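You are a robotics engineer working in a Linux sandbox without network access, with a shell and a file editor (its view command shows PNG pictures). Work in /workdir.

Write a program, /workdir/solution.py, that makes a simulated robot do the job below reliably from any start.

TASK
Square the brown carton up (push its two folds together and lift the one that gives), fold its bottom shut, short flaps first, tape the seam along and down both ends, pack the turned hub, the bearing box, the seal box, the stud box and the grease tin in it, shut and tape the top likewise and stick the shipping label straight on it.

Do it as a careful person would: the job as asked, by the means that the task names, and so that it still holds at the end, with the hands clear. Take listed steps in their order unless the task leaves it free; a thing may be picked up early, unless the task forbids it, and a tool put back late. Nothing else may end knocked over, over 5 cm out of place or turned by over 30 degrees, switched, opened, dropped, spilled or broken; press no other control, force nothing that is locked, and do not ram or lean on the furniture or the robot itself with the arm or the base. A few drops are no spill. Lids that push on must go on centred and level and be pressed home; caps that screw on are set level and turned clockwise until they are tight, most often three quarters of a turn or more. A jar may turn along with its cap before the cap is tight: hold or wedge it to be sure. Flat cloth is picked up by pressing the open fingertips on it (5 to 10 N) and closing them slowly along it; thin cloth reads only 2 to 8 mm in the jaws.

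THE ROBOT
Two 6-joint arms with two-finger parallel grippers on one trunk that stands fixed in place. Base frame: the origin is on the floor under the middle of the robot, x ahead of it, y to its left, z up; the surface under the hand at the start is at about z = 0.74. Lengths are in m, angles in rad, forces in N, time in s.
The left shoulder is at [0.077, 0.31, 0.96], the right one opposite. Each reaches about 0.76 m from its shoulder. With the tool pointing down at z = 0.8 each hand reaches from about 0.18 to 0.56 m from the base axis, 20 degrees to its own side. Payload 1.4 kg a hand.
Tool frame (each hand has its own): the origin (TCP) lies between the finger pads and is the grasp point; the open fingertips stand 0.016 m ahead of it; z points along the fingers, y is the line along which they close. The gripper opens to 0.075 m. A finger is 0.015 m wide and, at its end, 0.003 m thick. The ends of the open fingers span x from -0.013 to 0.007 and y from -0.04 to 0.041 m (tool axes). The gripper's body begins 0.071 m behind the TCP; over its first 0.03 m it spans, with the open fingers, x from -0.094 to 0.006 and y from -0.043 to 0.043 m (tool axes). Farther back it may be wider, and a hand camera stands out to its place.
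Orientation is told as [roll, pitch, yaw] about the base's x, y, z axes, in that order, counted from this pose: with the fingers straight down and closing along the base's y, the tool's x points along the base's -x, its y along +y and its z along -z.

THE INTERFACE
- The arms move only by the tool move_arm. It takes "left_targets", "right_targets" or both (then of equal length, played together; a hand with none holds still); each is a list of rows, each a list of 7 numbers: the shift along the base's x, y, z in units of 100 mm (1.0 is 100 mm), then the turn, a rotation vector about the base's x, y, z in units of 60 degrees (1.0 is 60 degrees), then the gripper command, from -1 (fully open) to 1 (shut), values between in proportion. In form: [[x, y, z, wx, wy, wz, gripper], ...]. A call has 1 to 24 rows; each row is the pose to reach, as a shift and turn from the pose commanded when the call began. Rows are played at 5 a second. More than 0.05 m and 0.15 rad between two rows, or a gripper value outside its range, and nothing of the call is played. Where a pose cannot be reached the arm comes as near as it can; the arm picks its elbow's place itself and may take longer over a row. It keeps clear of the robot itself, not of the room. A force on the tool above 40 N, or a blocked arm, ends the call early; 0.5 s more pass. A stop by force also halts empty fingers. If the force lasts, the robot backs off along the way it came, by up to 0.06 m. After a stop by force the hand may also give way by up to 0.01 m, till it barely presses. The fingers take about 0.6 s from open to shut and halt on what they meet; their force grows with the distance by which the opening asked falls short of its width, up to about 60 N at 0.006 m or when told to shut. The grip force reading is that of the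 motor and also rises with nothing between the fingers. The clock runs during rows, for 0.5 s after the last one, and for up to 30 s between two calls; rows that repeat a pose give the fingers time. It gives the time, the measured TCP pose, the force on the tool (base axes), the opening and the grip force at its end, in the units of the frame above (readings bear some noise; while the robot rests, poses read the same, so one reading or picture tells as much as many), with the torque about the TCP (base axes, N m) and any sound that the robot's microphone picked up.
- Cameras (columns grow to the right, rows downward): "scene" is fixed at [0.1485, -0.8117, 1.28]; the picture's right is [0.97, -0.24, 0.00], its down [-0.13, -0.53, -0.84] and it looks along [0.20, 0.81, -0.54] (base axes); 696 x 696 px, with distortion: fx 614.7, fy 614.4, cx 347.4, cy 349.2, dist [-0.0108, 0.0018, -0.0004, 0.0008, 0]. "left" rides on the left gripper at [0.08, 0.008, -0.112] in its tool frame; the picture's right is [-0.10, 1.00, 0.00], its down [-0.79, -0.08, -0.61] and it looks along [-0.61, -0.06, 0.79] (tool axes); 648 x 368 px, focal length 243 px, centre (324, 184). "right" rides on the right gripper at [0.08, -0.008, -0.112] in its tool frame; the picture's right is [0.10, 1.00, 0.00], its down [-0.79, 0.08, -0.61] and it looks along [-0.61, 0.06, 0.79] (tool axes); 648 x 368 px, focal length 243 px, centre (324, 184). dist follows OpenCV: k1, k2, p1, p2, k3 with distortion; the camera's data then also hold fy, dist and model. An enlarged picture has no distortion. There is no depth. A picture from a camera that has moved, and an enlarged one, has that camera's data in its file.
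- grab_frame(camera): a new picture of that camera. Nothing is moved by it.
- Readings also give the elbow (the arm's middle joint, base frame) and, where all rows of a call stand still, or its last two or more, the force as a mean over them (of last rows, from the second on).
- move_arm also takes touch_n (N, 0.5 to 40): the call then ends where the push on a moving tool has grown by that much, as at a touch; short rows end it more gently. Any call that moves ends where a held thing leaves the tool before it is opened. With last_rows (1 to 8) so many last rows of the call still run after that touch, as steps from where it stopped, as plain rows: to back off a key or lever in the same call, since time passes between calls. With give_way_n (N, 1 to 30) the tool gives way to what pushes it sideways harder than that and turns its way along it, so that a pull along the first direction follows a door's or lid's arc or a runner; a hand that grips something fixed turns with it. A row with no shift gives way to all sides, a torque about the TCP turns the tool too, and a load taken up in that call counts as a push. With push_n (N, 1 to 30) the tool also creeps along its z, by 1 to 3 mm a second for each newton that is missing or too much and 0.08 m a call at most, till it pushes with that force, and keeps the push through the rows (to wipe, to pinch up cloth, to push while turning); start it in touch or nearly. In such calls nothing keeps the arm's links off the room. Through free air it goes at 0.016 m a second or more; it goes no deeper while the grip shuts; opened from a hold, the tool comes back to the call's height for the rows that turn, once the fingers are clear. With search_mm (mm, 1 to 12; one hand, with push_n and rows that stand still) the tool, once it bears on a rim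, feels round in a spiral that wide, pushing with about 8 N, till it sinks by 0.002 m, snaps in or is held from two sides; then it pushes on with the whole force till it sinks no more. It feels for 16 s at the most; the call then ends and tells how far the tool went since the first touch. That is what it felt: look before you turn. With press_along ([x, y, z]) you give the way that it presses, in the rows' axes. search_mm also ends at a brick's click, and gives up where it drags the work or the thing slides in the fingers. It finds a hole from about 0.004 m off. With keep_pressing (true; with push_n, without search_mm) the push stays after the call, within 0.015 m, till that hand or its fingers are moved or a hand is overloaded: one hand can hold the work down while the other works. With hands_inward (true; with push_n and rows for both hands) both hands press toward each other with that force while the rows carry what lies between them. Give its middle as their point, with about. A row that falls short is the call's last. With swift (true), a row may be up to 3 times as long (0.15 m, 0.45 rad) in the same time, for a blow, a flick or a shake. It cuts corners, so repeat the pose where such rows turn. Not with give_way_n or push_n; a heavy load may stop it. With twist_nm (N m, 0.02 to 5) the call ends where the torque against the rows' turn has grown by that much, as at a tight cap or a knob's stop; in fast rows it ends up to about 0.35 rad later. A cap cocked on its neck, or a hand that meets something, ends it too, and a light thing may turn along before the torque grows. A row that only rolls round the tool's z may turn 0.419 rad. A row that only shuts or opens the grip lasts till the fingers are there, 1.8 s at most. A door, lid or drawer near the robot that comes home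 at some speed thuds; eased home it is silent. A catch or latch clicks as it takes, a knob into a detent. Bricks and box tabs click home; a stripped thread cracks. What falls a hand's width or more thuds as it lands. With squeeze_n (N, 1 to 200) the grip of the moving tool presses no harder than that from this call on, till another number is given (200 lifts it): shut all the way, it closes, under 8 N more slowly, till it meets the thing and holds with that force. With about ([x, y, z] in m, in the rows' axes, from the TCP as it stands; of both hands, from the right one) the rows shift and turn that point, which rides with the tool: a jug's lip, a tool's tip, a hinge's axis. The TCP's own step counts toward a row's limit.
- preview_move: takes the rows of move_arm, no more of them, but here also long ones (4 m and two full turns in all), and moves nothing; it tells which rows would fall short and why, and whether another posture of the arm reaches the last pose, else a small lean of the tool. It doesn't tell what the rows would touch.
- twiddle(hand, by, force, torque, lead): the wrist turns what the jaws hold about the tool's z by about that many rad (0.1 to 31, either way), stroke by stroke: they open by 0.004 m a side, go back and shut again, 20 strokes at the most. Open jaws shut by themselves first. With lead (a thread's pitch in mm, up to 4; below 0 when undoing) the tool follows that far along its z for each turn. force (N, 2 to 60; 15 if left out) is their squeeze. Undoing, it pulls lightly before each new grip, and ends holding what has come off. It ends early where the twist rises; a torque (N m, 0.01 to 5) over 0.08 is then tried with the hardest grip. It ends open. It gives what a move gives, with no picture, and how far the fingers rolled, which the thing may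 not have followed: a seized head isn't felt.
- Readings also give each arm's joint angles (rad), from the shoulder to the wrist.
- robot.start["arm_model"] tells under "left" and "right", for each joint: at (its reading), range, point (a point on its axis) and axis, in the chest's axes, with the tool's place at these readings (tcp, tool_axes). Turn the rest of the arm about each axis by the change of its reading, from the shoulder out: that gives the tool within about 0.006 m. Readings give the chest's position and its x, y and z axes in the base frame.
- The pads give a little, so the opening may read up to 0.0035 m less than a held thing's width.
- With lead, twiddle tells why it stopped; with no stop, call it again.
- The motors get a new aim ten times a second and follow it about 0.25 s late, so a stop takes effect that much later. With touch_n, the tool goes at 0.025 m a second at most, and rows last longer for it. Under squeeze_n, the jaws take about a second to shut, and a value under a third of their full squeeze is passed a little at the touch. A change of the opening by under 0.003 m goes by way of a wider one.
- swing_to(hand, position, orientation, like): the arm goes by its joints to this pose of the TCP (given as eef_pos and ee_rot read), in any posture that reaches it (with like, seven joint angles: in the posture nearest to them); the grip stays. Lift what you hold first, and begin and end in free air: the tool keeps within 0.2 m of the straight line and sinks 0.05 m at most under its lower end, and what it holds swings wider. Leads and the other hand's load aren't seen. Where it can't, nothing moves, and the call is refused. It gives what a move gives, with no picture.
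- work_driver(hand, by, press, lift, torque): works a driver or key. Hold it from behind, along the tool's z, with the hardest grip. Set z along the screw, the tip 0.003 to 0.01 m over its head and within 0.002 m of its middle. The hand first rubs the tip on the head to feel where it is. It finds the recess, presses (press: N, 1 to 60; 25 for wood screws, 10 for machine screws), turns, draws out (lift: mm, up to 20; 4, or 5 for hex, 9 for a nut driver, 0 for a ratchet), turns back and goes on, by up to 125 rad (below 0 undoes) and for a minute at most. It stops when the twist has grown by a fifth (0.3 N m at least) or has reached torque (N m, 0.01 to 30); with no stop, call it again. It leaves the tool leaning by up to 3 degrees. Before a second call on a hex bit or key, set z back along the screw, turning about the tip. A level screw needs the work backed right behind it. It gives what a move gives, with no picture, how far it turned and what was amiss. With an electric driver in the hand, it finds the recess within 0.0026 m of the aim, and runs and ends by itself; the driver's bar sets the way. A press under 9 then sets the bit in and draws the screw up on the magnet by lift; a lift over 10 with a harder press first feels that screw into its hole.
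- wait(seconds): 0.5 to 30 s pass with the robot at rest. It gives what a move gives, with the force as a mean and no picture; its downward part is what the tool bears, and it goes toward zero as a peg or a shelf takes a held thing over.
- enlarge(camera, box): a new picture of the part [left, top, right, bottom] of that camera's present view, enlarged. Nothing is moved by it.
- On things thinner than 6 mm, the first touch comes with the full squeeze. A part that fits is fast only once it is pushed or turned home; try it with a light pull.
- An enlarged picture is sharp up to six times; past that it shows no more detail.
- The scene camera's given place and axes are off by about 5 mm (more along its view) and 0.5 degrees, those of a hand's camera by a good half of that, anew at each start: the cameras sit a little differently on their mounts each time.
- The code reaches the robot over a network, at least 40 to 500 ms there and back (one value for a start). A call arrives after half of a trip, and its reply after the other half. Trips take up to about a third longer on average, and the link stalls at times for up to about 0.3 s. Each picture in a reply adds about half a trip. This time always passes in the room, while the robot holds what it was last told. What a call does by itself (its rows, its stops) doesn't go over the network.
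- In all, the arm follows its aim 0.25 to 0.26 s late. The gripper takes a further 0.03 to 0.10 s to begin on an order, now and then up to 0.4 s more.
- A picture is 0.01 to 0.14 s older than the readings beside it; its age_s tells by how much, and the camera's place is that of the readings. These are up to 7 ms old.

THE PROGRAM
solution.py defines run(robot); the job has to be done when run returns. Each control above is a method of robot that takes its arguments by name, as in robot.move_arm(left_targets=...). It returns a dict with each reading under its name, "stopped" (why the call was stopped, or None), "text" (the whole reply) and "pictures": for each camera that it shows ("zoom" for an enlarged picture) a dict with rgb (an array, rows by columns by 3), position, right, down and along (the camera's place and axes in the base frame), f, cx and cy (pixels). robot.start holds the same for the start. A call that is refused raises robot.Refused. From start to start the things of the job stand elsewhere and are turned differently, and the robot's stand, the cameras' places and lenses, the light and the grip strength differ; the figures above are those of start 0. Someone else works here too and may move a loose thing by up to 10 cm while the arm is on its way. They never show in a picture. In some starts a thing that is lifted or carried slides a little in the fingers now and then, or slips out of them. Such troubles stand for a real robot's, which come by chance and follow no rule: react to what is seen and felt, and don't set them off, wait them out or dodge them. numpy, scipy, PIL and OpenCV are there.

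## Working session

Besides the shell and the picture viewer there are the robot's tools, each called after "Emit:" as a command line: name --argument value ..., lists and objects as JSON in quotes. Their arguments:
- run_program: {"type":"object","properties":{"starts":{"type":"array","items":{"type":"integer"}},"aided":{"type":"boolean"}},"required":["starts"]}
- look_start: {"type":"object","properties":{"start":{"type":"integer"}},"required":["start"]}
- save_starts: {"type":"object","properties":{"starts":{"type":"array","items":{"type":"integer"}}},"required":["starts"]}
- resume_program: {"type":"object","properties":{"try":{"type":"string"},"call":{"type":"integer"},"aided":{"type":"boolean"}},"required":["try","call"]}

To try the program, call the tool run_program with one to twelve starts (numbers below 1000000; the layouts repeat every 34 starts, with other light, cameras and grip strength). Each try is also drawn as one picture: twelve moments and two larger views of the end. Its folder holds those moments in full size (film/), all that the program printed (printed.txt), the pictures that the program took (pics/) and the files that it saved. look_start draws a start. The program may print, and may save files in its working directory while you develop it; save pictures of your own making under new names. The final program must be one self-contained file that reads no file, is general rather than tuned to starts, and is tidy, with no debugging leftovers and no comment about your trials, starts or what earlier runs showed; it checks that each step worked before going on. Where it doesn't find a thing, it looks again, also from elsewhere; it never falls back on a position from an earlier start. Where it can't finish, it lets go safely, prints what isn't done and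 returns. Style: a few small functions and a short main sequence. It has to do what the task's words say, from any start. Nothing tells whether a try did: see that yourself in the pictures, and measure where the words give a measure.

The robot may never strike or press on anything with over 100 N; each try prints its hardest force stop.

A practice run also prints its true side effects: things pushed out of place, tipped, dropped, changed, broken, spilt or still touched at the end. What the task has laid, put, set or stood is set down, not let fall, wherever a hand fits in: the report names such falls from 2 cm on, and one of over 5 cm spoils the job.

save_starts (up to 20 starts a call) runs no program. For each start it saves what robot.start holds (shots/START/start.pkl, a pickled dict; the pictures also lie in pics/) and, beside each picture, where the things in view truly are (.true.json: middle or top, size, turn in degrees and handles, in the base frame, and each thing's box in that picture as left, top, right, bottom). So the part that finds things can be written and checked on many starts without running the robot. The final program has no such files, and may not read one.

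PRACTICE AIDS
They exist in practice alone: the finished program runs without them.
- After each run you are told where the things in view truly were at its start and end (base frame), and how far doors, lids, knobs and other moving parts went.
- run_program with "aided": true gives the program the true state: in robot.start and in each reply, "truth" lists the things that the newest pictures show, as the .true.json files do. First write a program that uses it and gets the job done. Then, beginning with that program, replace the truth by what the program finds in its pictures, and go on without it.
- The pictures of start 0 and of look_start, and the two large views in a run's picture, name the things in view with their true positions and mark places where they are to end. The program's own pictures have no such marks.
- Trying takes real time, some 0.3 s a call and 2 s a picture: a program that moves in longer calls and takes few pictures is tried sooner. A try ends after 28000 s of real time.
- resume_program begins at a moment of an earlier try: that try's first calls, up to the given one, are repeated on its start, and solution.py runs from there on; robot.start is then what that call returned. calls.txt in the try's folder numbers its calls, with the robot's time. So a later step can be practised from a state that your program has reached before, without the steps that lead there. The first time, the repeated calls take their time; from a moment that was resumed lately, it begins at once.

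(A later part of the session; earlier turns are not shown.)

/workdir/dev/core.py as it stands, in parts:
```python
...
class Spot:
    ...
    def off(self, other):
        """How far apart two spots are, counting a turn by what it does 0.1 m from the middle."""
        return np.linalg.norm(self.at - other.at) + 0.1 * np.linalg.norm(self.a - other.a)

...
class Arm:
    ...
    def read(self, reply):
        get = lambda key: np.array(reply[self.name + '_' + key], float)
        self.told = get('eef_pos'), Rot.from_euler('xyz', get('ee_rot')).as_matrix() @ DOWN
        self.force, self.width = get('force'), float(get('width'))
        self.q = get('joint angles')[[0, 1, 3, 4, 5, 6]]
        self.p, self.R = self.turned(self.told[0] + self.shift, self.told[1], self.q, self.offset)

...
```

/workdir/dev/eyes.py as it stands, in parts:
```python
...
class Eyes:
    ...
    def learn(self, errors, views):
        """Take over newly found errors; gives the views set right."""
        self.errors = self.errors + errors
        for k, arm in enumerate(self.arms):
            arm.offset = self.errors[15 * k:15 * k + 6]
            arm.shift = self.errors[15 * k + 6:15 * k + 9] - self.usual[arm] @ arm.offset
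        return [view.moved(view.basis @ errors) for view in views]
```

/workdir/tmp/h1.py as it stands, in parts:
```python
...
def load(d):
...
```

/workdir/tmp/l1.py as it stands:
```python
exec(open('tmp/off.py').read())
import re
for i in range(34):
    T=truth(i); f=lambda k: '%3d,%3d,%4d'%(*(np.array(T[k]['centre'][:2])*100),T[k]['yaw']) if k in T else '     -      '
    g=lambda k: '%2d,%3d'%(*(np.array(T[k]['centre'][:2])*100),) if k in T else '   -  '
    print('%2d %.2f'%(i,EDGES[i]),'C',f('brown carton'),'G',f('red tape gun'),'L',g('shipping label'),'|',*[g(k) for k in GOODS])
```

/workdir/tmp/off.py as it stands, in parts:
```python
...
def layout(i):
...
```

```bash
cd /workdir; cat dev/eyes.py dev/look.py
```

```text
TABLE_TINT = vec(-0.185, 0.225)
Fit = namedtuple('Fit', 'numbers spread quality errors moves')
CAMERA_DOUBT = np.r_[np.tile([0.012, 0.015, 0.02, 0.04, 0.03, 0.05] + [0.003] * 3 + [0.0015] * 3 + [0.004] * 3, 2), [0.006] * 3, [0.009] * 3]
CUBE = np.array([(x, y, z) for x in (-1, 1) for y in (-1, 1) for z in (-1, 1)], float)
BALL = np.array([v / np.linalg.norm(v) for v in np.mgrid[-1:2, -1:2, -1:2].reshape(3, -1).T if v.any()])
FINGER = np.array([(0.008, -0.002, 0.019), (-0.012, -0.002, 0.019), (0.008, 0.005, 0.019), (0.008, -0.002, -0.07),
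                   (0.008, 0.028, -0.05), (-0.075, -0.002, -0.065), (-0.075, 0.03, -0.065)])
PALM = Block(vec(-0.044, 0, -0.085), np.eye(3), vec(0.052, 0.056, 0.018))


def ramp(value, low, high):
    return np.clip((value - low) / (high - low), 0, 1)


def cuboid(block):
    return block.at + (CUBE * block.half) @ block.R.T


def drum(spot, radius, low, high, u=0.0, v=0.0):
    """The corners of an upright cylinder."""
    return np.array([spot(u + radius * c, v + radius * s, z) for s, c in map(sincos, range(0, 360, 20)) for z in (low, high)])


class View(Camera):
    """A picture sorted by colour, with the part that the robot leaves open and the ways its camera may be off."""

    def __init__(self, picture, pivot, basis, doubt):
        super().__init__(picture)
        self.pivot, self.basis, self.doubt = pivot, basis, np.repeat(doubt, 3)
        logs = np.log(cv2.GaussianBlur(self.rgb.astype(np.float32), (0, 0), 0.6) + 4)
        self.light, tint = logs.mean(axis=2), logs[..., ::2] - logs[..., 1:2]
        bluish = (np.abs(tint - TABLE_TINT) < 0.11).all(axis=2) & (self.light > 3.8)
        if bluish.mean() > 0.02:
            tint = tint + TABLE_TINT - np.median(tint[bluish], axis=0)
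        self.light -= np.median(self.light[bluish]) if bluish.mean() > 0.02 else 4.6
        self.tint, self.maps, self.open = tint, {}, np.pad(np.ones_like(self.light)[3:-3, 3:-3], 3)

    def hide(self, points):
        """Leave out what lies behind the hull of these points."""
        points = points[(points - self.at) @ self.R[:, 2] > 0.02]
        if len(points) > 2:
            cv2.fillConvexPoly(self.open, cv2.convexHull(self.project(points).astype(np.int32)), 0)

    def share(self, colour):
        """How surely each pixel has this colour."""
        if colour not in self.maps:
            self.maps[colour] = COLOURS[colour](*np.moveaxis(self.tint, 2, 0), self.light).astype(np.float32)
        return self.maps[colour]

    def sees(self, points):
        return sample(self.open, self.project(points)) * ((points - self.at) @ self.R[:, 2] > 0.03)

    def moved(self, by):
        view, R = copy(self), Rot.from_rotvec(by[3:]).as_matrix()
        view.at, view.R, view.pivot = self.pivot + R @ (self.at - self.pivot) + by[:3], R @ self.R, self.pivot + by[:3]
        return view


def hued(hue, spread, strength):
    def share(red, blue, light):
        off = np.abs((np.degrees(np.arctan2(blue, red)) - hue + 180) % 360 - 180)
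        return ramp(off, spread + 6, spread - 6) * ramp(np.hypot(red, blue), 0.6 * strength, 1.4 * strength)
    return share


def table_like(red, blue, light):
    return ramp(np.hypot(red - 1.1 * TABLE_TINT[0], blue - 1.1 * TABLE_TINT[1]), 0.24, 0.12)


COLOURS = {'brown': hued(-52, 22, 0.18), 'red': hued(-5, 20, 0.45), 'yellow': hued(-80, 10, 0.5),
           'green': hued(-145, 25, 0.3), 'blue': hued(130, 20, 0.58), 'table': table_like,
           'thing': lambda *pixel: 1 - table_like(*pixel),
           'white': lambda red, blue, light: ramp(np.hypot(red, blue), 0.22, 0.12) * ramp(light, 0.15, 0.5),
           'grey': lambda red, blue, light: ramp(np.hypot(red, blue), 0.2, 0.1) * ramp(light, -0.7, -0.4),
           'dark': lambda red, blue, light: ramp(light, -0.05, -0.4)}


def first_hits(eye, rays, hulls):
    """Which hull each ray meets first (-1 for none), and how far along it."""
    depths = np.full((len(hulls) + 1, len(rays)), 1e3)
    for k, hull in enumerate(hulls):
        slope = rays @ hull.equations[:, :3].T + 1e-12
        depth = -(hull.equations @ np.r_[eye, 1]) / slope
        enter, leave = np.where(slope < 0, depth, 0).max(axis=1), np.where(slope > 0, depth, 1e3).min(axis=1)
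        depths[k + 1] = np.where(np.maximum(enter, 0) < leave, enter, 2e3)
    return depths.argmin(axis=0) - 1, depths.min(axis=0)


def contour(view, solids, hulls, spacing=0.006):
    """Points on the visible outlines of solids: as mixes of all corners, with pixel, normal and what lies to each side."""
    corners = np.vstack([points for points, _ in solids])
    rows, first = [], 0
    for k, hull in enumerate(hulls):
        front = hull.equations @ np.r_[view.at, 1] > 0
        for face, side in zip(*np.nonzero(front[:, None] & ~front[hull.neighbors])):
            i, j = np.delete(hull.simplices[face], side) + first
            if np.cross(corners[i] - view.at, corners[j] - view.at) @ (hull.points.mean(axis=0) - view.at) < 0:
                i, j = j, i
            count = int(np.linalg.norm(corners[i] - corners[j]) / spacing + 0.3)
            rows += [(k, i, j, (step + 0.5) / count) for step in range(count)]
        first += len(hull.points)
    own, i, j, part = np.reshape(rows, (-1, 4)).T
    mix = np.eye(len(corners))[i.astype(int)] * (1 - part[:, None]) + np.eye(len(corners))[j.astype(int)] * part[:, None]
    points = mix @ corners
    pixel = view.project(points)
    along = view.project(points + 0.01 * (corners[j.astype(int)] - corners[i.astype(int)])) - pixel
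    normal = along[:, ::-1] * (1, -1) / (np.linalg.norm(along, axis=1, keepdims=True) + 1e-9)
    seen = view.sees(points) > 0.5
    if not seen.any():
        return mix[seen], pixel[seen], normal[seen], own[seen], own[seen]
    mix, pixel, normal, own = mix[seen], pixel[seen], normal[seen], own[seen]
    inner, near = first_hits(view.at, view.rays(pixel - 0.05 * normal), hulls)
    outer, far = first_hits(view.at, view.rays(pixel + 2.5 * normal), hulls)
    colours = np.array([colour for _, colour in solids] + ['none'])
    seen = (inner == own) & (far > near + np.where(colours[inner] == colours[outer], 0.012, -0.001))
    return mix[seen], pixel[seen], normal[seen], inner[seen], outer[seen]


def sample(image, pixels):
    return map_coordinates(image, (pixels[..., 1], pixels[..., 0]), order=1, mode='nearest', prefilter=False)


def find_edges(view, solids, hulls, reach):
    """For points on the outlines, where the picture has the edge that belongs there, and how clearly."""
    mix, pixel, normal, inner, outer = contour(view, solids, hulls)
    if not len(mix):
        return mix, pixel, normal, np.zeros(0)
    steps = np.arange(-reach - 3, reach + 3.1, 0.5)
    lines = pixel[:, None] + steps[:, None] * normal[:, None]
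    drop = lambda values: uniform_filter1d(values[:, :-6] - values[:, 6:], 5, axis=1)
    colours = np.array([colour for _, colour in solids] + ['none'])
    clear = 0.6 * ramp(np.abs(drop(sample(view.light, lines))), 0.03, 0.3) * (reach < 7)
    for colour in set(colours[inner]):
        outline = (colours[inner] == colour) & (colours[outer] != colour)
        if outline.any():
            clear[outline] = drop(sample(view.share(colour), lines[outline]))
    clear, steps = clear * sample(view.open, lines)[:, 3:-3], steps[3:-3]
    best = (clear * (1 - 0.35 * np.abs(steps / reach))).argmax(axis=1)
    peak = np.maximum(clear - 0.7 * clear[np.arange(len(best)), best, None], 0) * (np.abs(steps - steps[best, None]) < 2.6)
    offset = peak @ steps / (peak.sum(axis=1) + 1e-9)
    return mix, pixel + offset[:, None] * normal, normal, ramp(clear[np.arange(len(best)), best], 0.15, 0.6)


def fit(views, model, guess, doubt, reaches=(20, 12, 6, 4, 3), shared=0.0):
    """Adjust a model's numbers, and the cameras, till its outlines lie on the edges in the pictures.

    Gives the numbers, their spread, the share of the outline that was found and the cameras' shared errors."""
    count = len(guess)
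    lift = np.hstack([np.vstack([view.basis for view in views]) * shared,
                      np.diag(np.concatenate([view.doubt for view in views]))]).reshape(len(views), 6, -1)
    x = np.zeros(count + lift.shape[2])
    for reach in reaches:
        numbers, moves = guess + doubt * x[:count], lift @ x[count:]
        solids = model(numbers)
        hulls = [ConvexHull(points) for points, _ in solids]
        edges = [find_edges(view.moved(move), solids, hulls, reach) for view, move in zip(views, moves)]
        clear = np.concatenate([edge[3] for edge in edges])

        def misses(solids, moves):
            corners = np.vstack([points for points, _ in solids])
            return np.concatenate([((view.moved(move).project(mix @ corners) - found) * normal).sum(axis=1)
                                   for view, move, (mix, found, normal, _) in zip(views, moves, edges)])

        miss = misses(solids, moves)
        by_number = [(misses(model(numbers + step), moves) - miss) * 100 for step in np.diag(doubt) / 100]
        by_move = [(misses(solids, moves + step) - miss) * 1e4 for step in np.eye(6) / 1e4]
        by_move = np.einsum('kn,nkj->jn', by_move, np.repeat(lift, [len(edge[3]) for edge in edges], axis=0))
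        slope, step = np.vstack([*by_number, by_move]), np.zeros(len(x))
        for width in np.geomspace(reach, reach / 4, 6):
            weight = clear / (1 + ((miss + step @ slope) / width) ** 2) ** 2 / (2 + reach ** 2 / 4)
            spread = np.linalg.inv((slope * weight) @ slope.T + np.eye(len(x)))
            step = -spread @ ((slope * weight) @ miss + x)
        x = x + step
    slack = [max(2, 0.002 * view.K[0, 0] / np.linalg.norm(solids[0][0][0] - view.at)) for view in views]
    found = clear * (np.abs(miss + step @ slope) < np.repeat(slack, [len(edge[3]) for edge in edges]))
    return Fit(guess + doubt * x[:count], doubt * np.sqrt(np.diag(spread)[:count]), found.sum() / (len(found) + 10),
               shared * x[count:count + len(CAMERA_DOUBT)], lift @ x[count:])


class Eyes:
    """The three cameras, with what is known of their errors: each arm's joints and mount, and the fixed one's place."""

    def __init__(self, robot, arms):
        self.robot, self.arms, self.errors = robot, arms, np.zeros(len(CAMERA_DOUBT))
        self.usual = {arm: arm.levers(arm.solve(vec(0.38, arm.shoulder[1] / 2, 0.88), facing(0, 10))[0])[0] for arm in arms}
        self.scene = Camera(robot.start['pictures']['scene'])

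    def view(self, picture, holder=None):
        basis, at = np.zeros((6, len(self.errors))), np.array(picture['position'], float)
        if holder:
            (pivot, R), (shifts, turns), none = holder.told, holder.levers(holder.q), np.zeros((3, 3))
            first = 15 * self.arms.index(holder)
            basis[:, first:first + 15] = np.block([[shifts - self.usual[holder], np.eye(3), R, np.cross(R.T, pivot - at).T],
                                                   [turns, none, none, R]])
            view = View(picture, pivot, basis, vec(0.0015, 0.006) * (1 + 0.5 * holder.load[0] + 0.3 * np.linalg.norm(holder.aim.push)))
            for side in (1, -1):
                view.hide(pivot + (FINGER * (1, side, 1) + side * holder.width / 2 * Y) @ R.T)
            view.hide(pivot + cuboid(PALM) @ R.T)
        else:
            basis[:, 30:] = np.eye(6)
            view = View(picture, at, basis, (0.0005, 0.0005))
        view = view.moved(basis @ self.errors)
        for arm in self.arms:
            balls = arm.held if arm is holder else arm.balls(arm.q, jaws(arm.width))
            for ball in np.c_[arm.p + balls[:, :3] @ arm.R.T, balls[:, 3]] if arm is holder else balls:
                view.hide(ball[:3] + 1.1 * ball[3] * BALL)
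        return view

    def hand(self, arm):
        return self.view(self.robot.grab_frame(camera=arm.name)['pictures'][arm.name], arm)

    def fixed(self):
        return self.view(self.robot.grab_frame(camera='scene')['pictures']['scene'])

    def close_up(self, at, size=0.5):
        """The fixed camera's view of a place, enlarged."""
        whole = vec(*self.scene.rgb.shape[1::-1])
        half = np.minimum(whole / whole.max() * size / 2 * self.scene.K[0, 0] / np.linalg.norm(at - self.scene.at), whole / 2)
        middle = np.clip(self.scene.project(at), half, whole - half)
        box = [int(v) for v in (*(middle - half), *(middle + half))]
        return self.view(self.robot.enlarge(camera='scene', box=box)['pictures']['zoom'])

    def learn(self, errors, views):
        """Take over newly found errors; gives the views set right."""
        self.errors = self.errors + errors
        for k, arm in enumerate(self.arms):
            arm.offset = self.errors[15 * k:15 * k + 6]
            arm.shift = self.errors[15 * k + 6:15 * k + 9] - self.usual[arm] @ arm.offset
        return [view.moved(view.basis @ errors) for view in views]
def ring(radius, z, count=8):
    return np.array([ORIGIN(radius * c, radius * s, z) for s, c in map(sincos, np.arange(count) * 360 / count)])


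def inside(solids):
    """A few points well within each solid, with its colour."""
    few = lambda points: points[::2] if len(points) == 8 else points[1::6]
    return [(0.7 * few(points) + 0.3 * points.mean(axis=0), colour) for points, colour in solids]


def coloured(views, points, colour):
    """How surely these points have a colour, by all views that show them."""
    total = seen = 0.0
    for view in views:
        weight = view.sees(points)
        total, seen = total + weight * sample(view.share(colour), view.project(points)), seen + weight
    return total / (seen + 0.3)


def search(views, probes, places, headings):
    """The spot, of these places and headings, at which most probes (points and their colour) are right, and its score."""
    scores = [np.mean([np.log(0.05 + coloured(views, places[:, None] + (points - ORIGIN.at) @ turn(Z, way).T, colour).mean(axis=1))
                       for points, colour in probes], axis=0) for way in headings]
    k, j = np.unravel_index(np.argmax(scores), np.shape(scores))
    return Spot(places[j], headings[k]), float(np.exp(scores[k][j]))


def around(spot, reach, step):
    """Places on the table round a spot."""
    shifts = np.arange(-round(reach / step), round(reach / step) + 1) * step
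    return spot.at + np.array([(x, y, 0) for x in shifts for y in shifts if np.hypot(x, y) <= reach + step / 2])


def table_places(step):
    return np.array([(x, y, TABLE) for x in np.arange(0.2, 0.78, step) for y in np.arange(-0.8, 0.52, step)])


def clear_of(places, blocks):
    """The places that lie on none of these blocks."""
    for at, R, half in blocks:
        places = places[(np.abs((places - at) @ R)[:, :2] > half[:2] + 0.015).any(axis=1)]
    return places


def find(views, probes, solids, places, headings, turns=(0,), least=0.3):
    """Where a thing stands: its colours lead to it and its outline has to fit. None if it is not seen."""
    for _ in range(4):
        start, score = search(views, probes, places, headings)
        start, score = search(views, probes, around(start, 0.012, 0.004), start.heading + vec(-7, 0, 7)[:len(headings)])
        found = max((fit(views, lambda x: solids(Spot(x, x[2])), vec(*start.at[:2], start.heading + by),
                         vec(0.02, 0.02, 20), (10, 6, 4, 3, 3)) for by in turns), key=lambda found: found.quality)
        log('find', found.numbers, 'score %.2f q %.2f' % (score, found.quality))  # DEV
        if score > 0.33 and found.quality > least:
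            return Spot(found.numbers, found.numbers[2])
        places = clear_of(places, [start.block((0.03, 0.03, 0.03))])
    return None


def find_good(views, name, places):
    height = GOODS[name][2]
    rim = ring(0.015, height) if name in ROUND else np.vstack([ring(0.026, height), ring(0.024, 0.006)])
    probes = [(rim, PAINT[name]), (ring(0.014, height), 'thing')]
    plain = PAINT[name] == 'grey'
    if plain:
        probes = 2 * probes + [(pair, 'table') for pair in ring(0.04, height).reshape(4, 2, 3)]
    turns = [0] if name in ROUND else range(0, 180 if name == 'stud box' else 90, 30)
    return find(views, probes, lambda spot: good_solids(name, spot), places, [0], turns, 0.42 if plain else 0.3)


def find_gun(views, places, headings):
    probes = inside(lying_gun(ORIGIN))[1::2] + [(ring(0.046, 0.054) + (0.037, 0.0085, 0), 'brown')]
    return find(views, probes, lying_gun, places, headings)


def find_label(views, places, headings):
    paper = np.array([ORIGIN(u, v, LABEL_HEIGHT) for u in (-0.04, 0.0, 0.04) for v in (-0.024, 0.024)])
    beside = np.array([ORIGIN(u, v, 0.07) for u, v in ((0, -0.043), (0, 0.043), (0.04, -0.043), (0.04, 0.043), (0.065, 0))])
    return find(views, [(paper, 'white'), (beside, 'dark')], label_solids, places, headings)


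def free_table(views, flat, things):
    """The least and greatest x and y of the table in front of the leaflet."""
    xs, ys = np.arange(0.15, 0.85, 0.004), np.arange(-0.95, 0.65, 0.01)
    places = np.array([[(x, y, TABLE) for y in ys] for x in xs])
    bare = np.all([(np.abs((places - at) @ R)[..., :2] > half[:2] + 0.01).any(axis=2) for at, R, half in things], axis=0)
    blue, near = coloured(views, places, 'table'), bare & (np.abs(ys - flat.at[1] - 0.05) < 0.35)
    rows = (blue * near).sum(axis=1) / near.sum(axis=1)
    edge = xs[np.argmax(rows[3:] - rows[:-3]) + 2]
    white = ((coloured(views, places, 'white') > 0.5) & near).sum(axis=1)
    sides = ys[blue[(xs > edge) & (xs < edge + 0.3)].mean(axis=0) > 0.3]
    return vec(edge, sides.min()), vec(min(xs[(white > 15) & (xs > edge + 0.25)], default=0.85), sides.max())


def within(places, low, high):
    return places[((places[:, :2] > low) & (places[:, :2] < high)).all(axis=1)]


def find_flat(views):
    """The flat carton, and what its outline tells of the cameras' errors."""
    flat = flat_carton(ORIGIN)._replace(spot=ORIGIN)
    spot, _ = search(views, [(np.vstack([points for points, _ in inside(flat.solids())])[::2], 'brown')],
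                     table_places(0.025), range(-135, -44, 15))
    found = fit(views, lambda x: flat._replace(spot=Spot(x, x[2])).solids(), vec(*spot.at[:2], spot.heading),
                vec(0.03, 0.03, 15), (36, 26, 18, 12, 8, 5, 3, 3), CAMERA_DOUBT)
    return flat._replace(spot=Spot(found.numbers, found.numbers[2])), found


def fit_carton(views, carton, loose=True):
    """The carton adjusted to the pictures, and the share of its outline that they show."""
    if min(carton.flaps[[0, 2]]) > 40:
        carton, loose = carton.bent((1, 3), 90), loose * np.array([True, False, True, False])
    made = lambda x: carton._replace(spot=Spot(x, x[2]), wall=max(x[3], 0.5), flaps=np.r_[x[4:], carton.flaps[4:]])
    found = fit(views, lambda x: made(x).solids(), vec(*carton.spot.at[:2], carton.spot.heading, carton.wall, *carton.flaps[:4]),
                vec(0.02, 0.02, 10, 10, *np.where(loose * carton.standing, [20] * 4, 1.5)), (24, 16, 10, 6, 4, 3))
    return made(found.numbers), found.quality


def find_carton(views, guesses, loose):
    """The guess that fits best; if none does, the carton is sought farther afield. None if it is not seen."""
    carton, quality = max((fit_carton(views, guess, loose) for guess in guesses), key=lambda found: found[1])
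    log('carton q %.2f' % quality)  # DEV
    if quality < 0.6:
        points = np.vstack([points for points, _ in inside(carton._replace(spot=ORIGIN).solids())])[::2]
        spot = search(views, [(points, 'brown')], around(guesses[0].spot, 0.13, 0.015),
                      guesses[0].spot.heading + np.arange(-30, 31, 10))[0]
        carton, quality = max([(carton, quality)] + [fit_carton(views, guess._replace(spot=spot), loose) for guess in guesses]
                              + [fit_carton(views, guess) for guess in guesses[0].variants()],
                              key=lambda found: found[1])
        log('carton sought q %.2f' % quality)  # DEV
    return carton if quality > 0.45 else None


def fit_label(views, guess, z, droop, doubt):
    """The spot of a loose label whose near end is at a height, and the share of its outline that the views show."""
    def sheet(x):
        spot = Spot(x, x[2])
        R = spot.R @ turn(Y, x[4])
        return [(cuboid(Block(spot(-0.035, 0, x[3]) + 0.035 * R[:, 0], R, vec(0.05, 0.032, 0.0003))), 'white')]
    found = fit(views, sheet, vec(*guess.at[:2], guess.heading, z, droop), vec(0.008, 0.008, 8, 0.003, doubt), (28, 18, 10, 6, 4, 3))
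    return Spot(found.numbers, found.numbers[2]), found.quality


def taped_share(views, points, normal, across):
    """The share of these points of the carton at which a strip is redder than the card to both sides of it."""
    best = np.zeros(len(points))
    for view in views:
        band = lambda offsets: points[:, None] + np.outer(offsets, across)
        red = lambda offsets: sample(view.tint[..., 0], view.project(band(offsets))).mean(axis=1)
        seen = view.sees(band((-0.04, 0, 0.04))).min(axis=1) * (unit(view.at - points[0]) @ normal > 0.15)
        best = np.maximum(best, seen * np.min([red(side * vec(0.005, 0.01)) - red(side * vec(0.04, 0.05)) for side in (1, -1)], axis=0))
    log('note tape', (100 * best).round().astype(int))  # DEV
    return np.mean(best > 0.03)
```

```bash
cd /workdir; cat tmp/off.py tmp/p2.py tmp/p4.py tmp/g4.py; python3 tmp/l1.py | head -40
```

```text
import sys,pickle,os,json,time,glob
for f in ('core','eyes','rig','shapes','look','see')+tuple(os.environ.get('PARTS','box tape goods label plan').split()): exec(open('/workdir/dev/%s.py'%f).read())
np.set_printoptions(precision=3,suppress=True,linewidth=200)
log=check_carton=check_spot=lambda *a:None
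def wrap(d,p): return (d+p/2)%p-p/2
EDGES=[.22,.22,.37,.27,.27,.32,.32,.27,.32,.22,.27,.27,.27,.22,.22,.32,.22,.32,.27,.22,.32,.22,.32,.27,.32,.32,.27,.27,.32,.32,.32,.27,.27,.27]
def truth(i):
    T={}
    for c in ('scene','left','right'): T.update({v['name']:v for v in json.load(open('/workdir/shots/%d/pics/000_%s.true.json'%(i,c)))['things']})
    for d in glob.glob('/workdir/runs/047_start%d/survey.pkl'%(i+34)): T.update(pickle.load(open(d,'rb'))[2])
    return T
def layout(i):
    st=pickle.load(open('/workdir/shots/%d/start.pkl'%i,'rb'))
    class Rb: start=st
    rig=Rig(Rb); T=truth(i); rig.goods={}; e=EDGES[i]
    if 'brown carton' in T: c=T['brown carton']; base=Spot(c['centre'],c['yaw'])
    else:
        c=T['brown carton back wall']['centre']; base=Spot((c[0],c[1]+.15),-90)
    note_carton(rig,flat_carton(base))
    g=T.get('red tape gun'); note_gun(rig,Spot(g['centre'],g['yaw']) if g else Spot((base.at[0]+.04,base.at[1]-.39),5)); rig.gun_home=rig.gun
    l=T['shipping label']; note_label(rig,Spot(l['centre'],wrap(l['yaw']+90,180)))
    for k in GOODS:
        if k in T: note_good(rig,k,Spot(T[k]['centre'],T[k]['yaw']))
    rig.low,rig.high=vec(e,-.95),vec(e+(.34 if i==0 else .38 if i==10 else .42),.35)
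    rig.blocks['table'] = Block(vec(rig.low[0] + 0.4, 0, TABLE - 0.1), np.eye(3), vec(0.4, 1, 0.1))
    rig.blocks['leaflet'] = Block(vec(rig.high[0] + 0.145, 0, TABLE + 0.1), turn(Y, 20), vec(0.1, 1, 0.18))
    return rig
exec(open('tmp/off.py').read())
import multiprocessing as mp
def one(i):
    global log
    out=[]; log=lambda *a: out.append(' '.join(map(str,a)))
    rig=layout(i); t=time.time()
    rig.rest=gun_rest(rig); note_gun(rig,rig.rest); out.clear()
    zones=plan_stations(rig)
    pickle.dump(([(s.at,s.heading) for s in (rig.rest,rig.opening,rig.folding,rig.taping)],[tuple(z) for z in zones]),open('tmp/plan_%d.pkl'%i,'wb'))
    for k in GOODS: rig.blocks.pop(k,None)
    note_carton(rig,both_ends_up(rig.taping)[1].bent(range(4),90)); s,e=labelling_station(rig)
    return '%d %.2f %s lab %.2f,%.2f,%.0f e%.2f %.0fs'%(i,rig.low[0],' '.join(out)[5:],*s.at[:2],s.heading,e,time.time()-t) if s.off(rig.taping)>.001 or e<.06 else '%d %.2f %s %.0fs'%(i,rig.low[0],' '.join(out)[5:],time.time()-t)
if __name__=='__main__':
    ids=list(map(int,sys.argv[1:])) or range(34)
    with mp.Pool(2) as p:
        for r in p.imap(one,ids): print(r.replace('0.','.'),flush=True)
exec(open('tmp/off.py').read())
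import multiprocessing as mp
_b=best_of
def one(i):
    global best_of
    rig=layout(i); note_gun(rig,gun_rest(rig)); out=[]; t=time.time()
    def bo(ch,e,en):
        s,v=_b(ch,e,en)
        if isinstance(s,Spot) and isinstance(ch,list) and len(ch)>300: 
            out.append('%.2f,%.2f,%.0f '%(*s.at[:2],s.heading)+' '.join('%d:%.2f'%(k,x) for k,x in enumerate(e(s)) if x<en-.005))
        return s,v
    best_of=bo; plan_stations(rig); best_of=_b
    return '%d %.2f %s %.0fs'%(i,rig.low[0],' | '.join(out),time.time()-t)
with mp.Pool(2) as p:
    for r in p.imap(one,list(map(int,sys.argv[1:]))): print(r.replace('0.','.'),flush=True)
exec(open('tmp/off.py').read())
import multiprocessing as mp
def one(i):
    global log, take_good, set_down, slide_good, put_good, see_carton, until
    out=[]; log=lambda *a: None
    rig=layout(i); t=time.time()
    st,zones=pickle.load(open('tmp/plan_%d.pkl'%i,'rb')); rest,rig.opening,rig.folding,rig.taping=[Spot(*s) for s in st]; zones=[Block(*z) for z in zones]
    note_gun(rig,rest)
    def take_good(rig,arm,name,spot,lean):
        rig.cur=name; out.append('%s%s%d%s'%(name[:2],arm.name[0].upper(),lean,'' if name in ROUND else 's%d'%wrap(spot.heading-rig.goods[name].heading,90)))
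    def set_down(rig,arm,place=None): note_good(rig,rig.cur,place); out[-1]+='>%d,%d'%tuple(place.at[:2]*100)
    def slide_good(rig,name):
        (arm,faced,goal),ease=slide_way(rig,name); out.append('%sSLIDE%s l%d e%.2f>%d,%d'%(name[:2],arm.name[0],np.degrees(np.arccos(-faced[2,2])),ease,*goal.at[:2]*100))
        if ease<0: raise Stuck(name)
        note_good(rig,name,goal)
    try:
        stow(rig,zones); out.append('| %.0fs |'%(time.time()-t)); t=time.time()
        note_carton(rig,both_ends_up(rig.folding)[1].bent((1,3),-30))
        for name in BERTHS:
            for k in range(5):
                if hand_over(rig,rig.right,name,[BERTHS[name].lean]): break
            else: out.append('FAIL')
            del rig.goods[name], rig.blocks[name]
    except Stuck as e: out.append('STUCK %s'%e)
    return '%d %.2f %s %.0fs'%(i,rig.low[0],' '.join(out),time.time()-t)
if __name__=='__main__':
    with mp.Pool(2) as p:
        for r in p.imap(one,list(map(int,sys.argv[1:])) or range(34)): print(r,flush=True)
 0 0.22 C  31,-14, -84 G  44,-51,   0 L 53, 10 | 42,  0 26,  5 43, 10 30, 24 47, 25
 1 0.22 C  42,-20,-124 G  48,-57, -11 L 55,  5 | 27, 13 42, 11 28, 21 36,  0 54, 18
 2 0.37 C  49,-21, -77 G  59,-55,  31 L 62,  1 | 62, 14 46, -3 52, 14 54,  2 43, 19
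 3 0.27 C  50,-26,-104 G      -       L 65,  1 | 50,  7 44, 23 61, 17 54, -5 40, -1
 4 0.27 C  47,-26, -86 G  47,-66,  12 L 54, -5 | 46,  1 42, -6 34,  5 61,-26 55,  7
 5 0.32 C  42,-24, -76 G      -       L 58,  7 | 35, 10 37, -7 45,  6 49, -4 44, 16
 6 0.32 C  43,-27, -62 G  54,-60,   3 L 60, -2 | 47,  6 58,-16 39, 12 38, -3 48, 17
 7 0.27 C  45,-12, -90 G      -       L 56, 11 | 49, 19 34,  2 32, 17 47,  4 33, 25
 8 0.32 C  51,-20,-115 G      -       L 60,  1 | 40, -1 49, 11 59, 19 39, 24 50,  2
 9 0.22 C  41,-17, -86 G      -       L 55,  2 | 44,  7 34,  0 35, 25 47, 18 33, 11
10 0.27 C  52,-29,-108 G      -       L 64, -4 | 43,-12 51,  0 64, 10 46, 14 40,  1
11 0.27 C  46, -6, -95 G      -       L 52, 16 | 29, 28 30,  5 32, 19 41, 11 40, 25
12 0.27 C  42,-28, -79 G      -       L 59,  0 | 30,-13 39, -7 44, 14 48,  1 34, 20
13 0.22 C  37, -8, -87 G  44,-53,   5 L 55, 12 | 39, 20 25,  4 47, 27 33, 11 30, 29
14 0.22 C      -       G      -       L 53, 13 | 35, 25 26,  3 29, 16 44,  5 25, 24
15 0.32 C  43,-19, -60 G      -       L 62,  7 | 43, 16 51,  7 57, 22 41, -1 43, 27
16 0.22 C  33,-20, -96 G  49,-59,  21 L 51, 15 | 27, 14 28,  6 40, 21 38,  0 29, 25
17 0.32 C  49,-15, -92 G      -       L 66,  5 | 69, 17 42,  6 51, 31 52,  7 57, 22
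18 0.27 C  44,-28, -91 G      -       L 61, -4 | 35, 15 37,-12 48, -9 54,  7 43,  8
19 0.22 C  40,-17, -90 G  43,-56,  10 L 51,  6 | 55, -9 25, 25 27,  8 43,  7 48, 17
20 0.32 C  49,-26, -80 G      -       L 59, -1 | 63, 13 39, -3 45, 21 49, -5 48,  5
21 0.22 C  40,-20, -76 G      -       L 47,  0 | 37, -1 26, -5 35,  9 49, 22 35, 17
22 0.32 C  48,-30,-101 G      -       L 61, -9 | 48,  2 38,  0 40, 10 42,-11 62,  2
23 0.27 C      -       G      -       L 58,  5 | 50, 18 31,  4 39, 20 45,  9 47, 32
24 0.32 C  45,-24, -83 G      -       L 58, -3 | 55, 13 40, -5 38,  7 50,  0 46, 12
25 0.32 C  45,-14, -90 G      -       L 60, 10 | 46, 25 61, 21 36, 16 46,  5 33,  0
26 0.27 C  39, -8, -86 G      -       L 50, 16 | 52, 29 31,  9 41, 25 40, 15 32, 25
27 0.27 C  47,-26, -78 G      -       L 61,  1 | 43, -4 35,  3 43,  6 42, 14 30, 18
28 0.32 C  50,-17, -90 G  53,-56,  10 L 61,  6 | 53, 12 66, -4 42, 25 53,  2 39,  7
29 0.32 C  47,-13, -80 G      -       L 56, 11 | 41, 17 34,  7 41, 27 45,  5 51, 24
30 0.32 C  45, -7, -90 G      -       L 56, 16 | 36, 35 37,  9 45, 25 48, 13 31, 26
31 0.27 C  42,-12, -75 G  50,-45,  11 L 60, 15 | 62,-13 36,  7 37, 24 47, 11 46, 25
32 0.27 C  49,-20,-101 G      -       L 56,  1 | 57, 15 33, 14 35, -2 43, 18 31, 24
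33 0.27 C      -       G      -       L 58, 20 | 42, 31 33, -2 43, 10 40, 19 34, 33
```

```bash
cd /workdir; d=$(ls -d runs/063_start157); grep -n "=====" $d/trace.txt | cut -c1-80; awk '/===== long /{f=1} f' $d/trace.txt | cut -c1-330 | head -24; echo; d=$(ls -d runs/063_start148); awk '/===== room /{f=1} f' $d/trace.txt | grep -v "^find\|^carton" | cut -c1-200 | sed -n '18,75p'
```

```text
30:===== room t=39.10 cpu 11 21:57:57
116:===== square t=168.20 cpu 40 22:00:13
271:===== stand t=367.20 cpu 60 22:03:20
295:===== short t=393.60 cpu 61 22:03:41
315:===== long t=420.70 cpu 63 22:04:04
===== long t=420.70 cpu 63 22:04:04
carry [(0, 65, 0), (76.33318401477618, 60, -45)] 0.06
R t424 at 421,-382,861 e 2,1,0 d 0,0,0 F -2,2,0 w0.0 c16/2 
L t427 at 345,-111,864 e -3,1,3 d 0,0,0 F 0,0,0 w59.8 c16/3 
carton q 0.74
## 318 0.381,-0.248,-76 w90 [ 0 86 -2 91] err -2,4,-0 lbf=91 lw=90 rbf=88
L t428 at 349,-125,863 e -2,2,1 d 0,-1,0 F -2,3,1 w59.8 c14/3 
R t428 at 410,-370,859 e -1,-1,-2 d 0,1,0 F 2,-3,-1 w0.0 c11/3 
L t429 at 352,-127,861 e 1,0,0 d 0,0,0 F -1,1,-1 w59.8 c14/3 
R t429 at 410,-369,861 e -1,1,-1 d 0,0,0 F 0,0,0 w0.0 c11/3 
L t431 at 358,-145,864 e 2,1,2 d 0,0,0 F -2,8,3 w59.8 c17/1 
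R t431 at 409,-357,861 e 3,-7,0 d -1,-2,0 F 1,-7,0 w0.0 c26/4 
L t436 at 382,-111,863 e 0,-1,1 d 0,0,0 F -3,3,0 w59.8 c22/2 
R t436 at 546,-256,864 e 8,-6,3 d -2,-3,0 F 3,-3,0 w0.0 c36/6 
shot 324 down lbf=91 lw=87 rbf=88
L t438 at 357,-87,856 e 1,0,-5 d 1,1,-1 F 1,-1,-1 w59.8 c10/2 
R t438 at 567,-274,864 e 3,-1,3 d -1,-1,0 F -3,2,0 w0.0 c10/2 
carton q 0.73
## 328 0.464,-0.183,-40 w87 [ 0 86  0 91] err -1,7,-0 lbf=91 lw=87 rbf=88
fold [((45, 55, -20), 0.06), ((35, 55, 0), 0.06)]
R t443 at 389,-273,946 e 1,0,4 d 0,0,0 F 0,0,0 w0.0 c10/3 
L t449 at 519,-109,1035 e -15,-9,18 d 1,0,6 F -1,1,1 w0.0 c34/6  left hand out of reach, approached as far as the arm can:row 22 (row 22: the arm can't take that pose from this posture; short by 0.008 m
L t449 at 519,-110,1065 e 0,0,0 d 0,0,0 F -2,0,1 w0.0 c39/7 
L t450 at 524,-106,1051 e -10,-6,34 d -2,-3,4 F -1,0,0 w0.0 c45/7  left hand out of reach, approached as far as the arm can:row 2 (row 2: the arm is stretched; short by 0.016 m and 0.035 rad)

move left turned hub 0 0.1
R t70 at 361,-363,1021 e 1,-3,1 d 1,-1,0 F 1,-1,1 w74.5 c4/0 
L t73 at 306,-122,820 e -1,7,-6 d 1,1,0 F -1,1,1 w66.7 c11/6 
# turned h 0.296,-0.114,-9 err -11,17,0
L t76 at 304,-125,802 e 8,-11,16 d -3,-2,0 F 0,2,4 w66.7 c20/8 
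L t76 at 291,-107,788 e -4,7,2 d 1,1,0 F 0,4,4 w66.6 c18/7 
L t78 at 291,-109,779 e -4,6,-7 d 2,1,0 F -2,4,2 w66.6 c12/6 
L t79 at 293,-111,779 e -2,3,-7 d 1,1,0 F -2,2,0 w66.7 c10/6 
L t80 at 297,-123,777 e 2,-8,21 d -2,0,0 F 2,0,9 w66.7 c32/7 
L t81 at 298,-122,775 e 2,-7,19 d -2,0,0 F -1,3,14 w66.6 c47/7 
note move the turned hub aside the left hand is held up
L t83 at 297,-119,861 e 0,1,-23 d 2,2,0 F -1,1,-1 w66.8 c20/7  left hand out of reach, approached as far as the arm can:row 9 (row 9: joint 4 at its end (1 is at the shoulder); short by 0.009 m and 0.
L t84 at 296,-117,857 e 0,0,0 d 0,0,0 F 0,1,-1 w66.8 c7/6 
R t86 at 360,-364,1020 e -1,-1,0 d 1,-1,0 F 0,0,0 w74.5 c2/0 
## 066 0.442,-0.358,-79 w2 [0 0 1 0] err 1,2,0 
move left turned hub 0 0.1
L t90 at 296,-114,828 e 0,0,2 d 0,0,0 F 3,-4,0 w66.8 c7/7 
# turned h 0.314,-0.142,-7 err 1,4,-0
note move the turned hub aside the turned hub has been moved
L t92 at 293,-109,837 e -3,5,-101 d 8,5,0 F 1,-1,1 w66.8 c97/10  left hand out of reach, approached as far as the arm can:row 3 (row 3: joint 4 at its end (1 is at the shoulder); short by 0.006 m and 
L t93 at 294,-110,837 e 0,0,0 d 0,0,0 F 3,-3,0 w66.8 c5/6 
R t94 at 361,-365,1022 e 0,-1,1 d 1,-1,0 F -2,0,-1 w74.5 c2/0 
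## 076 0.442,-0.358,-79 w2 [0 0 2 0] err 1,2,0 
move left turned hub 0 0.1
L t99 at 313,-145,829 e 0,-2,3 d -1,-1,-1 F -2,2,0 w66.8 c7/6 
# turned h 0.313,-0.140,-7 err 0,6,0
L t102 at 317,-148,802 e 4,-8,16 d -2,-2,0 F 1,-1,1 w66.8 c19/7 
L t103 at 309,-135,777 e -5,5,-9 d 2,1,0 F -2,2,-1 w66.8 c7/6 
L t104 at 310,-135,775 e -3,5,-11 d 1,1,0 F 3,-4,-1 w66.8 c8/6 
L t105 at 315,-141,788 e 2,-1,2 d 0,0,0 F -1,0,-1 w66.8 c5/6 
L t106 at 314,-144,764 e 1,-4,8 d -1,0,0 F 3,-5,-1 w66.8 c8/6 
L t107 at 314,-140,753 e 1,0,-3 d 0,0,0 F -2,2,0 w66.8 c5/6 
L t108 at 313,-138,751 e -1,2,-5 d 1,0,0 F -1,0,-1 w66.8 c6/6 
L t109 at 314,-139,755 e 1,2,-1 d 0,0,0 F 4,-4,-1 w66.8 c6/6 
L t111 at 314,-139,756 e 0,1,0 d 0,0,0 F 0,0,0 w50.7 c6/6 
grip turned hub 0.0507
note move the turned hub aside the turned hub is not in the hand
L t112 at 312,-137,753 e -2,2,-3 d 0,0,0 F 0,0,0 w70.6 c6/6 
L t115 at 312,-137,845 e -2,2,-21 d 2,1,0 F 2,-1,0 w70.6 c17/6  left hand out of reach, approached as far as the arm can:row 8 (row 8: joint 4 at its end (1 is at the shoulder); short by 0.008 m and 0
L t116 at 312,-136,844 e 0,0,0 d 0,0,0 F 1,0,-1 w70.6 c6/6 
R t117 at 361,-365,1024 e 0,0,2 d 1,-1,0 F -1,0,-1 w74.5 c3/0 
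## 099 0.442,-0.358,-79 w2 [-1  0  3  0] err 1,2,0 
move left turned hub 0 0.1
L t121 at 313,-139,826 e -1,2,0 d 0,0,0 F 0,0,0 w66.8 c6/6 
# turned h 0.316,-0.138,-7 err 2,4,0
L t124 at 314,-139,793 e -1,-1,7 d 0,0,0 F -1,1,0 w66.8 c10/6 
L t125 at 315,-138,783 e 0,0,-3 d 0,0,0 F -1,0,1 w66.8 c6/6 
L t126 at 316,-139,785 e 1,-1,-1 d 0,0,0 F -1,1,1 w66.8 c5/6 
L t127 at 316,-139,757 e 0,-1,1 d 0,0,0 F -3,6,0 w66.8 c7/6 
L t128 at 314,-141,758 e -2,-3,2 d 0,0,0 F -2,2,1 w37.3 c9/6 stopped in row 1 (left hand): the force on the tool passed its limit at 40 N (the readings are from after the stop); the commanded pose is 
L t129 at 314,-141,758 e 0,0,0 d 0,0,0 F -4,5,-1 w37.3 c5/6 
note move the turned hub aside stopped in row 1 (left hand): the force on the tool passed its limit at 40 N (the readings are from after the stop); the commanded pose is now the measured one
L t130 at 314,-140,757 e 0,1,-1 d 0,0,0 F 1,0,0 w57.6 c5/6 
L t133 at 310,-134,825 e -4,7,-43 d 3,2,0 F 1,-2,-1 w57.6 c40/6  left hand out of reach, approached as far as the arm can:row 8 (row 8: joint 4 at its end (1 is at the shoulder); short by 0.016 m and 
L t134 at 311,-134,827 e 0,0,0 d 0,0,0 F 2,0,1 w57.6 c7/6 
R t135 at 362,-366,1025 e 1,0,1 d 1,-1,0 F -1,1,-1 w74.5 c2/0 
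## 117 0.442,-0.357,-79 w2 [-1 -1  2  0] err 1,2,0 
move left turned hub 0 0.1
```

```bash
cd /workdir; cat > tmp/f1.py <<'E'
exec(open('tmp/off.py').read())
import re
for d in sorted(glob.glob('runs/06*_start*')+glob.glob('runs/05[5-9]_start*')):
    L=open(d+'/trace.txt').read().split('\n'); s=int(d.split('start')[1])
    for k,l in enumerate(L):
        if l.startswith('lip height'):
            f=[float(x) for x in re.findall(r'0\.7\d+',l.split(' ',3)[3])]
            pos=lambda c:[np.array(list(map(int,x.split()[3].split(','))))/1000 for x in L[:k] if x.startswith(c+' t')][-1]
            r=lambda c,y: np.hypot(pos(c)[0]-.06,pos(c)[1]-y)
            ck=sorted(glob.glob('ckpt/%d_*.pkl'%s))
            e=pickle.load(open(ck[-1],'rb'))[2] if ck else np.zeros(36)
            rig=layout(s%34); rig.eyes.learn(e,[])
            print(d[5:], 'L r%.2f dz %+.0f'%(r('L',.3),1000*(f[0]-.74)),'R r%.2f dz %+.0f'%(r('R',-.3),1000*(f[1]-.74)),'shift',(rig.left.shift*1000).round(),(rig.right.shift*1000).round(),(np.degrees(rig.left.offset)).round(1))
            break
E
OMP_NUM_THREADS=1 python3 tmp/f1.py
```

```text
059_start68 L r0.57 dz +7 R r0.37 dz +4 shift [ 5. -0. -0.] [14.  4.  5.] [ 0.2  0.  -0.1  1.3 -0.3 -7.4]
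059_start75 L r0.55 dz +5 R r0.38 dz +4 shift [ 9.  0. -1.] [ 2. -6.  1.] [-0.1  0.2 -0.2  2.4 -0.1 -2.2]
060_start68 L r0.56 dz +7 R r0.37 dz +3 shift [ 5. -0. -0.] [14.  4.  5.] [ 0.2  0.  -0.1  1.3 -0.3 -7.4]
060_start75 L r0.55 dz +5 R r0.38 dz +4 shift [ 9.  0. -1.] [ 2. -6.  1.] [-0.1  0.2 -0.2  2.4 -0.1 -2.2]
060_start85 L r0.60 dz +5 R r0.40 dz +2 shift [-0.  2. -2.] [ 9. -1.  4.] [ 0.  -0.3 -0.5  1.1  1.4  0.5]
060_start93 L r0.56 dz +7 R r0.38 dz +7 shift [3. 6. 4.] [-7. -5.  2.] [-0.2  0.8 -0.3  0.7 -0.9  2.4]
062_start102 L r0.56 dz +8 R r0.37 dz +5 shift [ 7. -1.  0.] [14.  3.  7.] [ 0.3 -0.   0.1  1.1  0.1 -7. ]
062_start104 L r0.60 dz +6 R r0.42 dz +3 shift [ 1. -0.  3.] [-3. -8.  3.] [-0.1  0.4 -0.2  0.6  0.4 -0.7]
062_start108 L r0.56 dz +10 R r0.43 dz +3 shift [28. -3.  3.] [-8. -6.  3.] [-0.3 -0.   1.1  5.  -1.3  1.4]
062_start119 L r0.59 dz +2 R r0.40 dz +3 shift [ 0.  1. -3.] [9. 1. 6.] [ 0.  -0.1 -0.4  1.1  1.8  0.4]
062_start126 L r0.65 dz +5 R r0.38 dz +17 shift [1. 1. 1.] [ 7. -3.  4.] [ 0.   0.4 -0.2  1.2  1.8  3.5]
063_start138 L r0.62 dz +8 R r0.42 dz +3 shift [1. 0. 2.] [-3. -7.  3.] [-0.1  0.4 -0.3  0.6  0.5 -1. ]
063_start139 L r0.58 dz +6 R r0.33 dz +2 shift [-1.  2.  2.] [-3. -7. -1.] [-0.3  0.5 -0.3 -0.   0.4  2.4]
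063_start140 L r0.62 dz +6 R r0.34 dz +7 shift [-5. -2.  1.] [-16.  -7.  -0.] [-0.2  0.1 -0.1 -1.2  1.1 -1. ]
063_start144 L r0.67 dz +4 R r0.37 dz +7 shift [-4. -2. -1.] [-3. -1.  5.] [-0.3  0.6 -0.3 -0.5  0.6 -2.6]
063_start157 L r0.62 dz +6 R r0.32 dz +4 shift [-14.   5.   1.] [14. -2.  3.] [-0.3  0.3 -0.8 -2.6 -0.  -0.1]
063_start158 L r0.56 dz +7 R r0.43 dz +4 shift [-11.   6.  -1.] [6. 3. 4.] [-0.   0.3 -0.8 -1.5  0.5  1. ]
063_start160 L r0.65 dz +6 R r0.38 dz +7 shift [1. 1. 1.] [ 5. -1.  1.] [ 0.2  0.4 -0.3  1.2  1.6  3.3]
```

```bash
cd /workdir; d=$(ls -d runs/063_start164); grep -n -A14 "move slide" $d/trace.txt | cut -c1-170 | head -34; grep "^# bearing\|^table" $d/trace.txt | head
```

```text
100:move slide right bearing box [ 0.674 -0.094  0.74 ] 50.0 0.07
101-L t116 at 363,362,1017 e 2,2,-3 d 0,0,0 F 0,0,-2 w74.9 c9/1 
102-R t119 at 673,-45,806 e -1,-1,6 d 1,0,0 F 1,1,1 w0.1 c12/3 
103-find [ 0.675 -0.04  23.49 ] score 0.76 q 0.81
104-# bearing  0.675,-0.040,23 err 7,8,-1
105-R t121 at 675,-41,781 e 0,-1,9 d 1,0,0 F -1,-1,0 w0.1 c15/3 
106-R t121 at 675,-41,772 e 1,-1,0 d 0,0,0 F -4,-1,0 w0.1 c14/3 
107-R t127 at 671,-92,764 e -3,2,-9 d 0,1,0 F 4,2,-1 w0.1 c5/3 
108-R t128 at 672,-92,808 e -2,2,-12 d 0,1,0 F 1,0,-1 w0.1 c3/3 
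109-find [ 0.675 -0.037 21.114] score 0.76 q 0.76
110-# bearing  0.675,-0.037,21 err 8,10,-2
111:move slide right bearing box [ 0.675 -0.087  0.74 ] 50.0 0.07
112-R t130 at 675,-37,806 e 0,0,6 d 1,0,0 F -5,-2,1 w0.1 c12/3 
113-find [ 0.674 -0.04  22.759] score 0.76 q 0.81
114-# bearing  0.674,-0.040,23 err 7,7,-0
115-R t132 at 672,-38,780 e -2,1,8 d 1,0,0 F 0,1,0 w0.1 c14/3 
116-R t133 at 673,-40,771 e 0,0,-1 d 0,0,0 F 0,1,0 w0.1 c12/3 
117-R t138 at 673,-87,772 e -1,0,-10 d 0,1,0 F 1,0,-1 w0.1 c4/2 
118-R t140 at 674,-87,810 e -1,0,-10 d 0,1,0 F -2,0,0 w0.1 c3/2 
119-find [ 0.674 -0.037 20.932] score 0.75 q 0.76
120-# bearing  0.674,-0.037,21 err 7,10,-2
121:move slide right bearing box [ 0.674 -0.087  0.74 ] 50.0 0.07
122-R t142 at 673,-36,805 e -1,2,5 d 1,0,0 F -5,-2,0 w0.1 c11/3 
123-find [ 0.674 -0.04  22.651] score 0.75 q 0.81
124-# bearing  0.674,-0.040,23 err 7,7,-0
125-R t143 at 671,-37,779 e -2,3,7 d 1,0,0 F -3,-1,2 w0.1 c13/3 
126-R t144 at 673,-40,771 e -1,0,-1 d 0,0,0 F 2,1,-1 w0.1 c11/3 
127-R t149 at 673,-87,773 e -1,0,-9 d 0,1,0 F 2,0,-1 w0.1 c3/3 
128-R t151 at 674,-90,811 e -1,-2,-9 d 0,1,0 F -1,0,-1 w0.1 c4/3 
129-find [ 0.675 -0.037 21.358] score 0.76 q 0.73
130-# bearing  0.675,-0.037,21 err 8,10,-2
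131:move slide right bearing box [ 0.675 -0.087  0.74 ] 50.0 0.07
132-R t153 at 675,-37,809 e 0,0,9 d 1,-1,0 F -3,-1,0 w0.1 c14/3 
133-find [ 0.674 -0.04  22.402] score 0.76 q 0.82
table [ 0.318 -0.94 ] [0.758 0.41 ]
# bearing  0.674,-0.044,25 err 6,4,1
# bearing  0.675,-0.040,23 err 7,8,-1
# bearing  0.675,-0.037,21 err 8,10,-2
# bearing  0.674,-0.040,23 err 7,7,-0
# bearing  0.674,-0.037,21 err 7,10,-2
# bearing  0.674,-0.040,23 err 7,7,-0
# bearing  0.675,-0.037,21 err 8,10,-2
# bearing  0.674,-0.040,22 err 7,7,-1
# bearing  0.671,-0.040,21 err 5,5,0
```

```bash
cd /workdir; for d in runs/06[2-3]*; do grep -A12 "move slide" $d/trace.txt | grep -E "^move slide|^# " | cut -c1-90 | head -8 | sed "s/^/$(basename $d) /"; done | head -40; d=runs/063_start164; sed -n 100,106p $d/calls.txt | cut -c1-100; grep -n "move_arm" $d/calls.txt | awk '$2>120 && $2<130' | cut -c1-200 | head -5
```

```text
062_start104 move slide left stud box [0.549 0.079 0.74 ] 25.0 0.07
062_start104 # stud box 0.550,0.029,89 err 4,1,1
062_start104 # stud box 0.559,0.070,89 err 6,3,1
062_start106 move slide right stud box [ 0.547 -0.267  0.74 ] 25.0 0.0
062_start106 # stud box 0.627,-0.265,92 err 8,0,-1
062_start108 move slide left turned hub [0.472 0.302 0.74 ] 25.0 0.07
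062_start119 move slide left turned hub [0.692 0.227 0.74 ] 40.0 0.07
062_start119 # turned h 0.695,0.181,-7 err 5,8,-0
062_start119 move slide left turned hub [0.693 0.277 0.74 ] 40.0 0.07
062_start119 # turned h 0.691,0.224,-8 err 4,7,0
062_start119 # turned h 0.689,0.272,-7 err 5,9,0
062_start119 move slide left turned hub [0.689 0.322 0.74 ] 40.0 0.07
062_start119 # turned h 0.688,0.270,-7 err 4,7,0
062_start119 # turned h 0.687,0.321,-7 err 4,9,0
062_start126 move slide left stud box [0.504 0.056 0.74 ] 25.0 0.07
062_start126 # stud box 0.504,0.006,83 err 4,2,1
062_start126 # stud box 0.510,0.044,83 err 5,4,1
062_start130 move slide left stud box [0.493 0.055 0.74 ] 25.0 0.07
062_start130 # stud box 0.536,0.031,94 err 3,3,0
062_start130 # stud box 0.502,0.051,94 err 3,3,1
062_start130 move slide right bearing box [ 0.674 -0.094  0.74 ] 50.0 0.07
062_start130 # bearing  0.674,-0.043,23 err 6,5,-1
062_start130 # bearing  0.674,-0.043,23 err 6,5,0
062_start130 move slide right bearing box [ 0.674 -0.093  0.74 ] 50.0 0.07
062_start130 # bearing  0.674,-0.043,23 err 6,5,0
063_start138 move slide left stud box [0.548 0.081 0.74 ] 25.0 0.07
063_start138 # stud box 0.550,0.032,89 err 4,4,1
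063_start138 # stud box 0.555,0.071,89 err 5,5,0
063_start138 # stud box 0.556,0.073,90 err 6,7,1
063_start140 move slide right stud box [ 0.626 -0.159  0.74 ] 25.0 0.07
063_start140 # stud box 0.623,-0.266,100 err 4,-1,7
063_start140 move slide right stud box [ 0.623 -0.156  0.74 ] 25.0 0.01
063_start146 move slide left bearing box [0.515 0.042 0.74 ] 25.0 0.07
063_start146 # bearing  0.516,-0.006,3 err 5,-2,0
063_start146 # bearing  0.522,0.032,4 err 6,-1,1
063_start146 move slide left bearing box [0.522 0.082 0.74 ] 25.0 0.07
063_start146 # bearing  0.521,0.031,4 err 5,-2,1
063_start146 # bearing  0.527,0.073,4 err 6,-1,-0
063_start146 move slide left bearing box [0.527 0.123 0.74 ] 25.0 0.07
063_start146 # bearing  0.527,0.072,4 err 6,-2,-0
100 139.7 s enlarge
101 139.8 s grab_frame
102 141.7 s move_arm
103 141.7 s enlarge
104 141.9 s grab_frame
105 143.1 s move_arm
106 143.9 s move_arm
87:87 120.6 s move_arm
88:88 121.4 s move_arm
89:89 126.8 s move_arm
90:90 128.4 s move_arm
```

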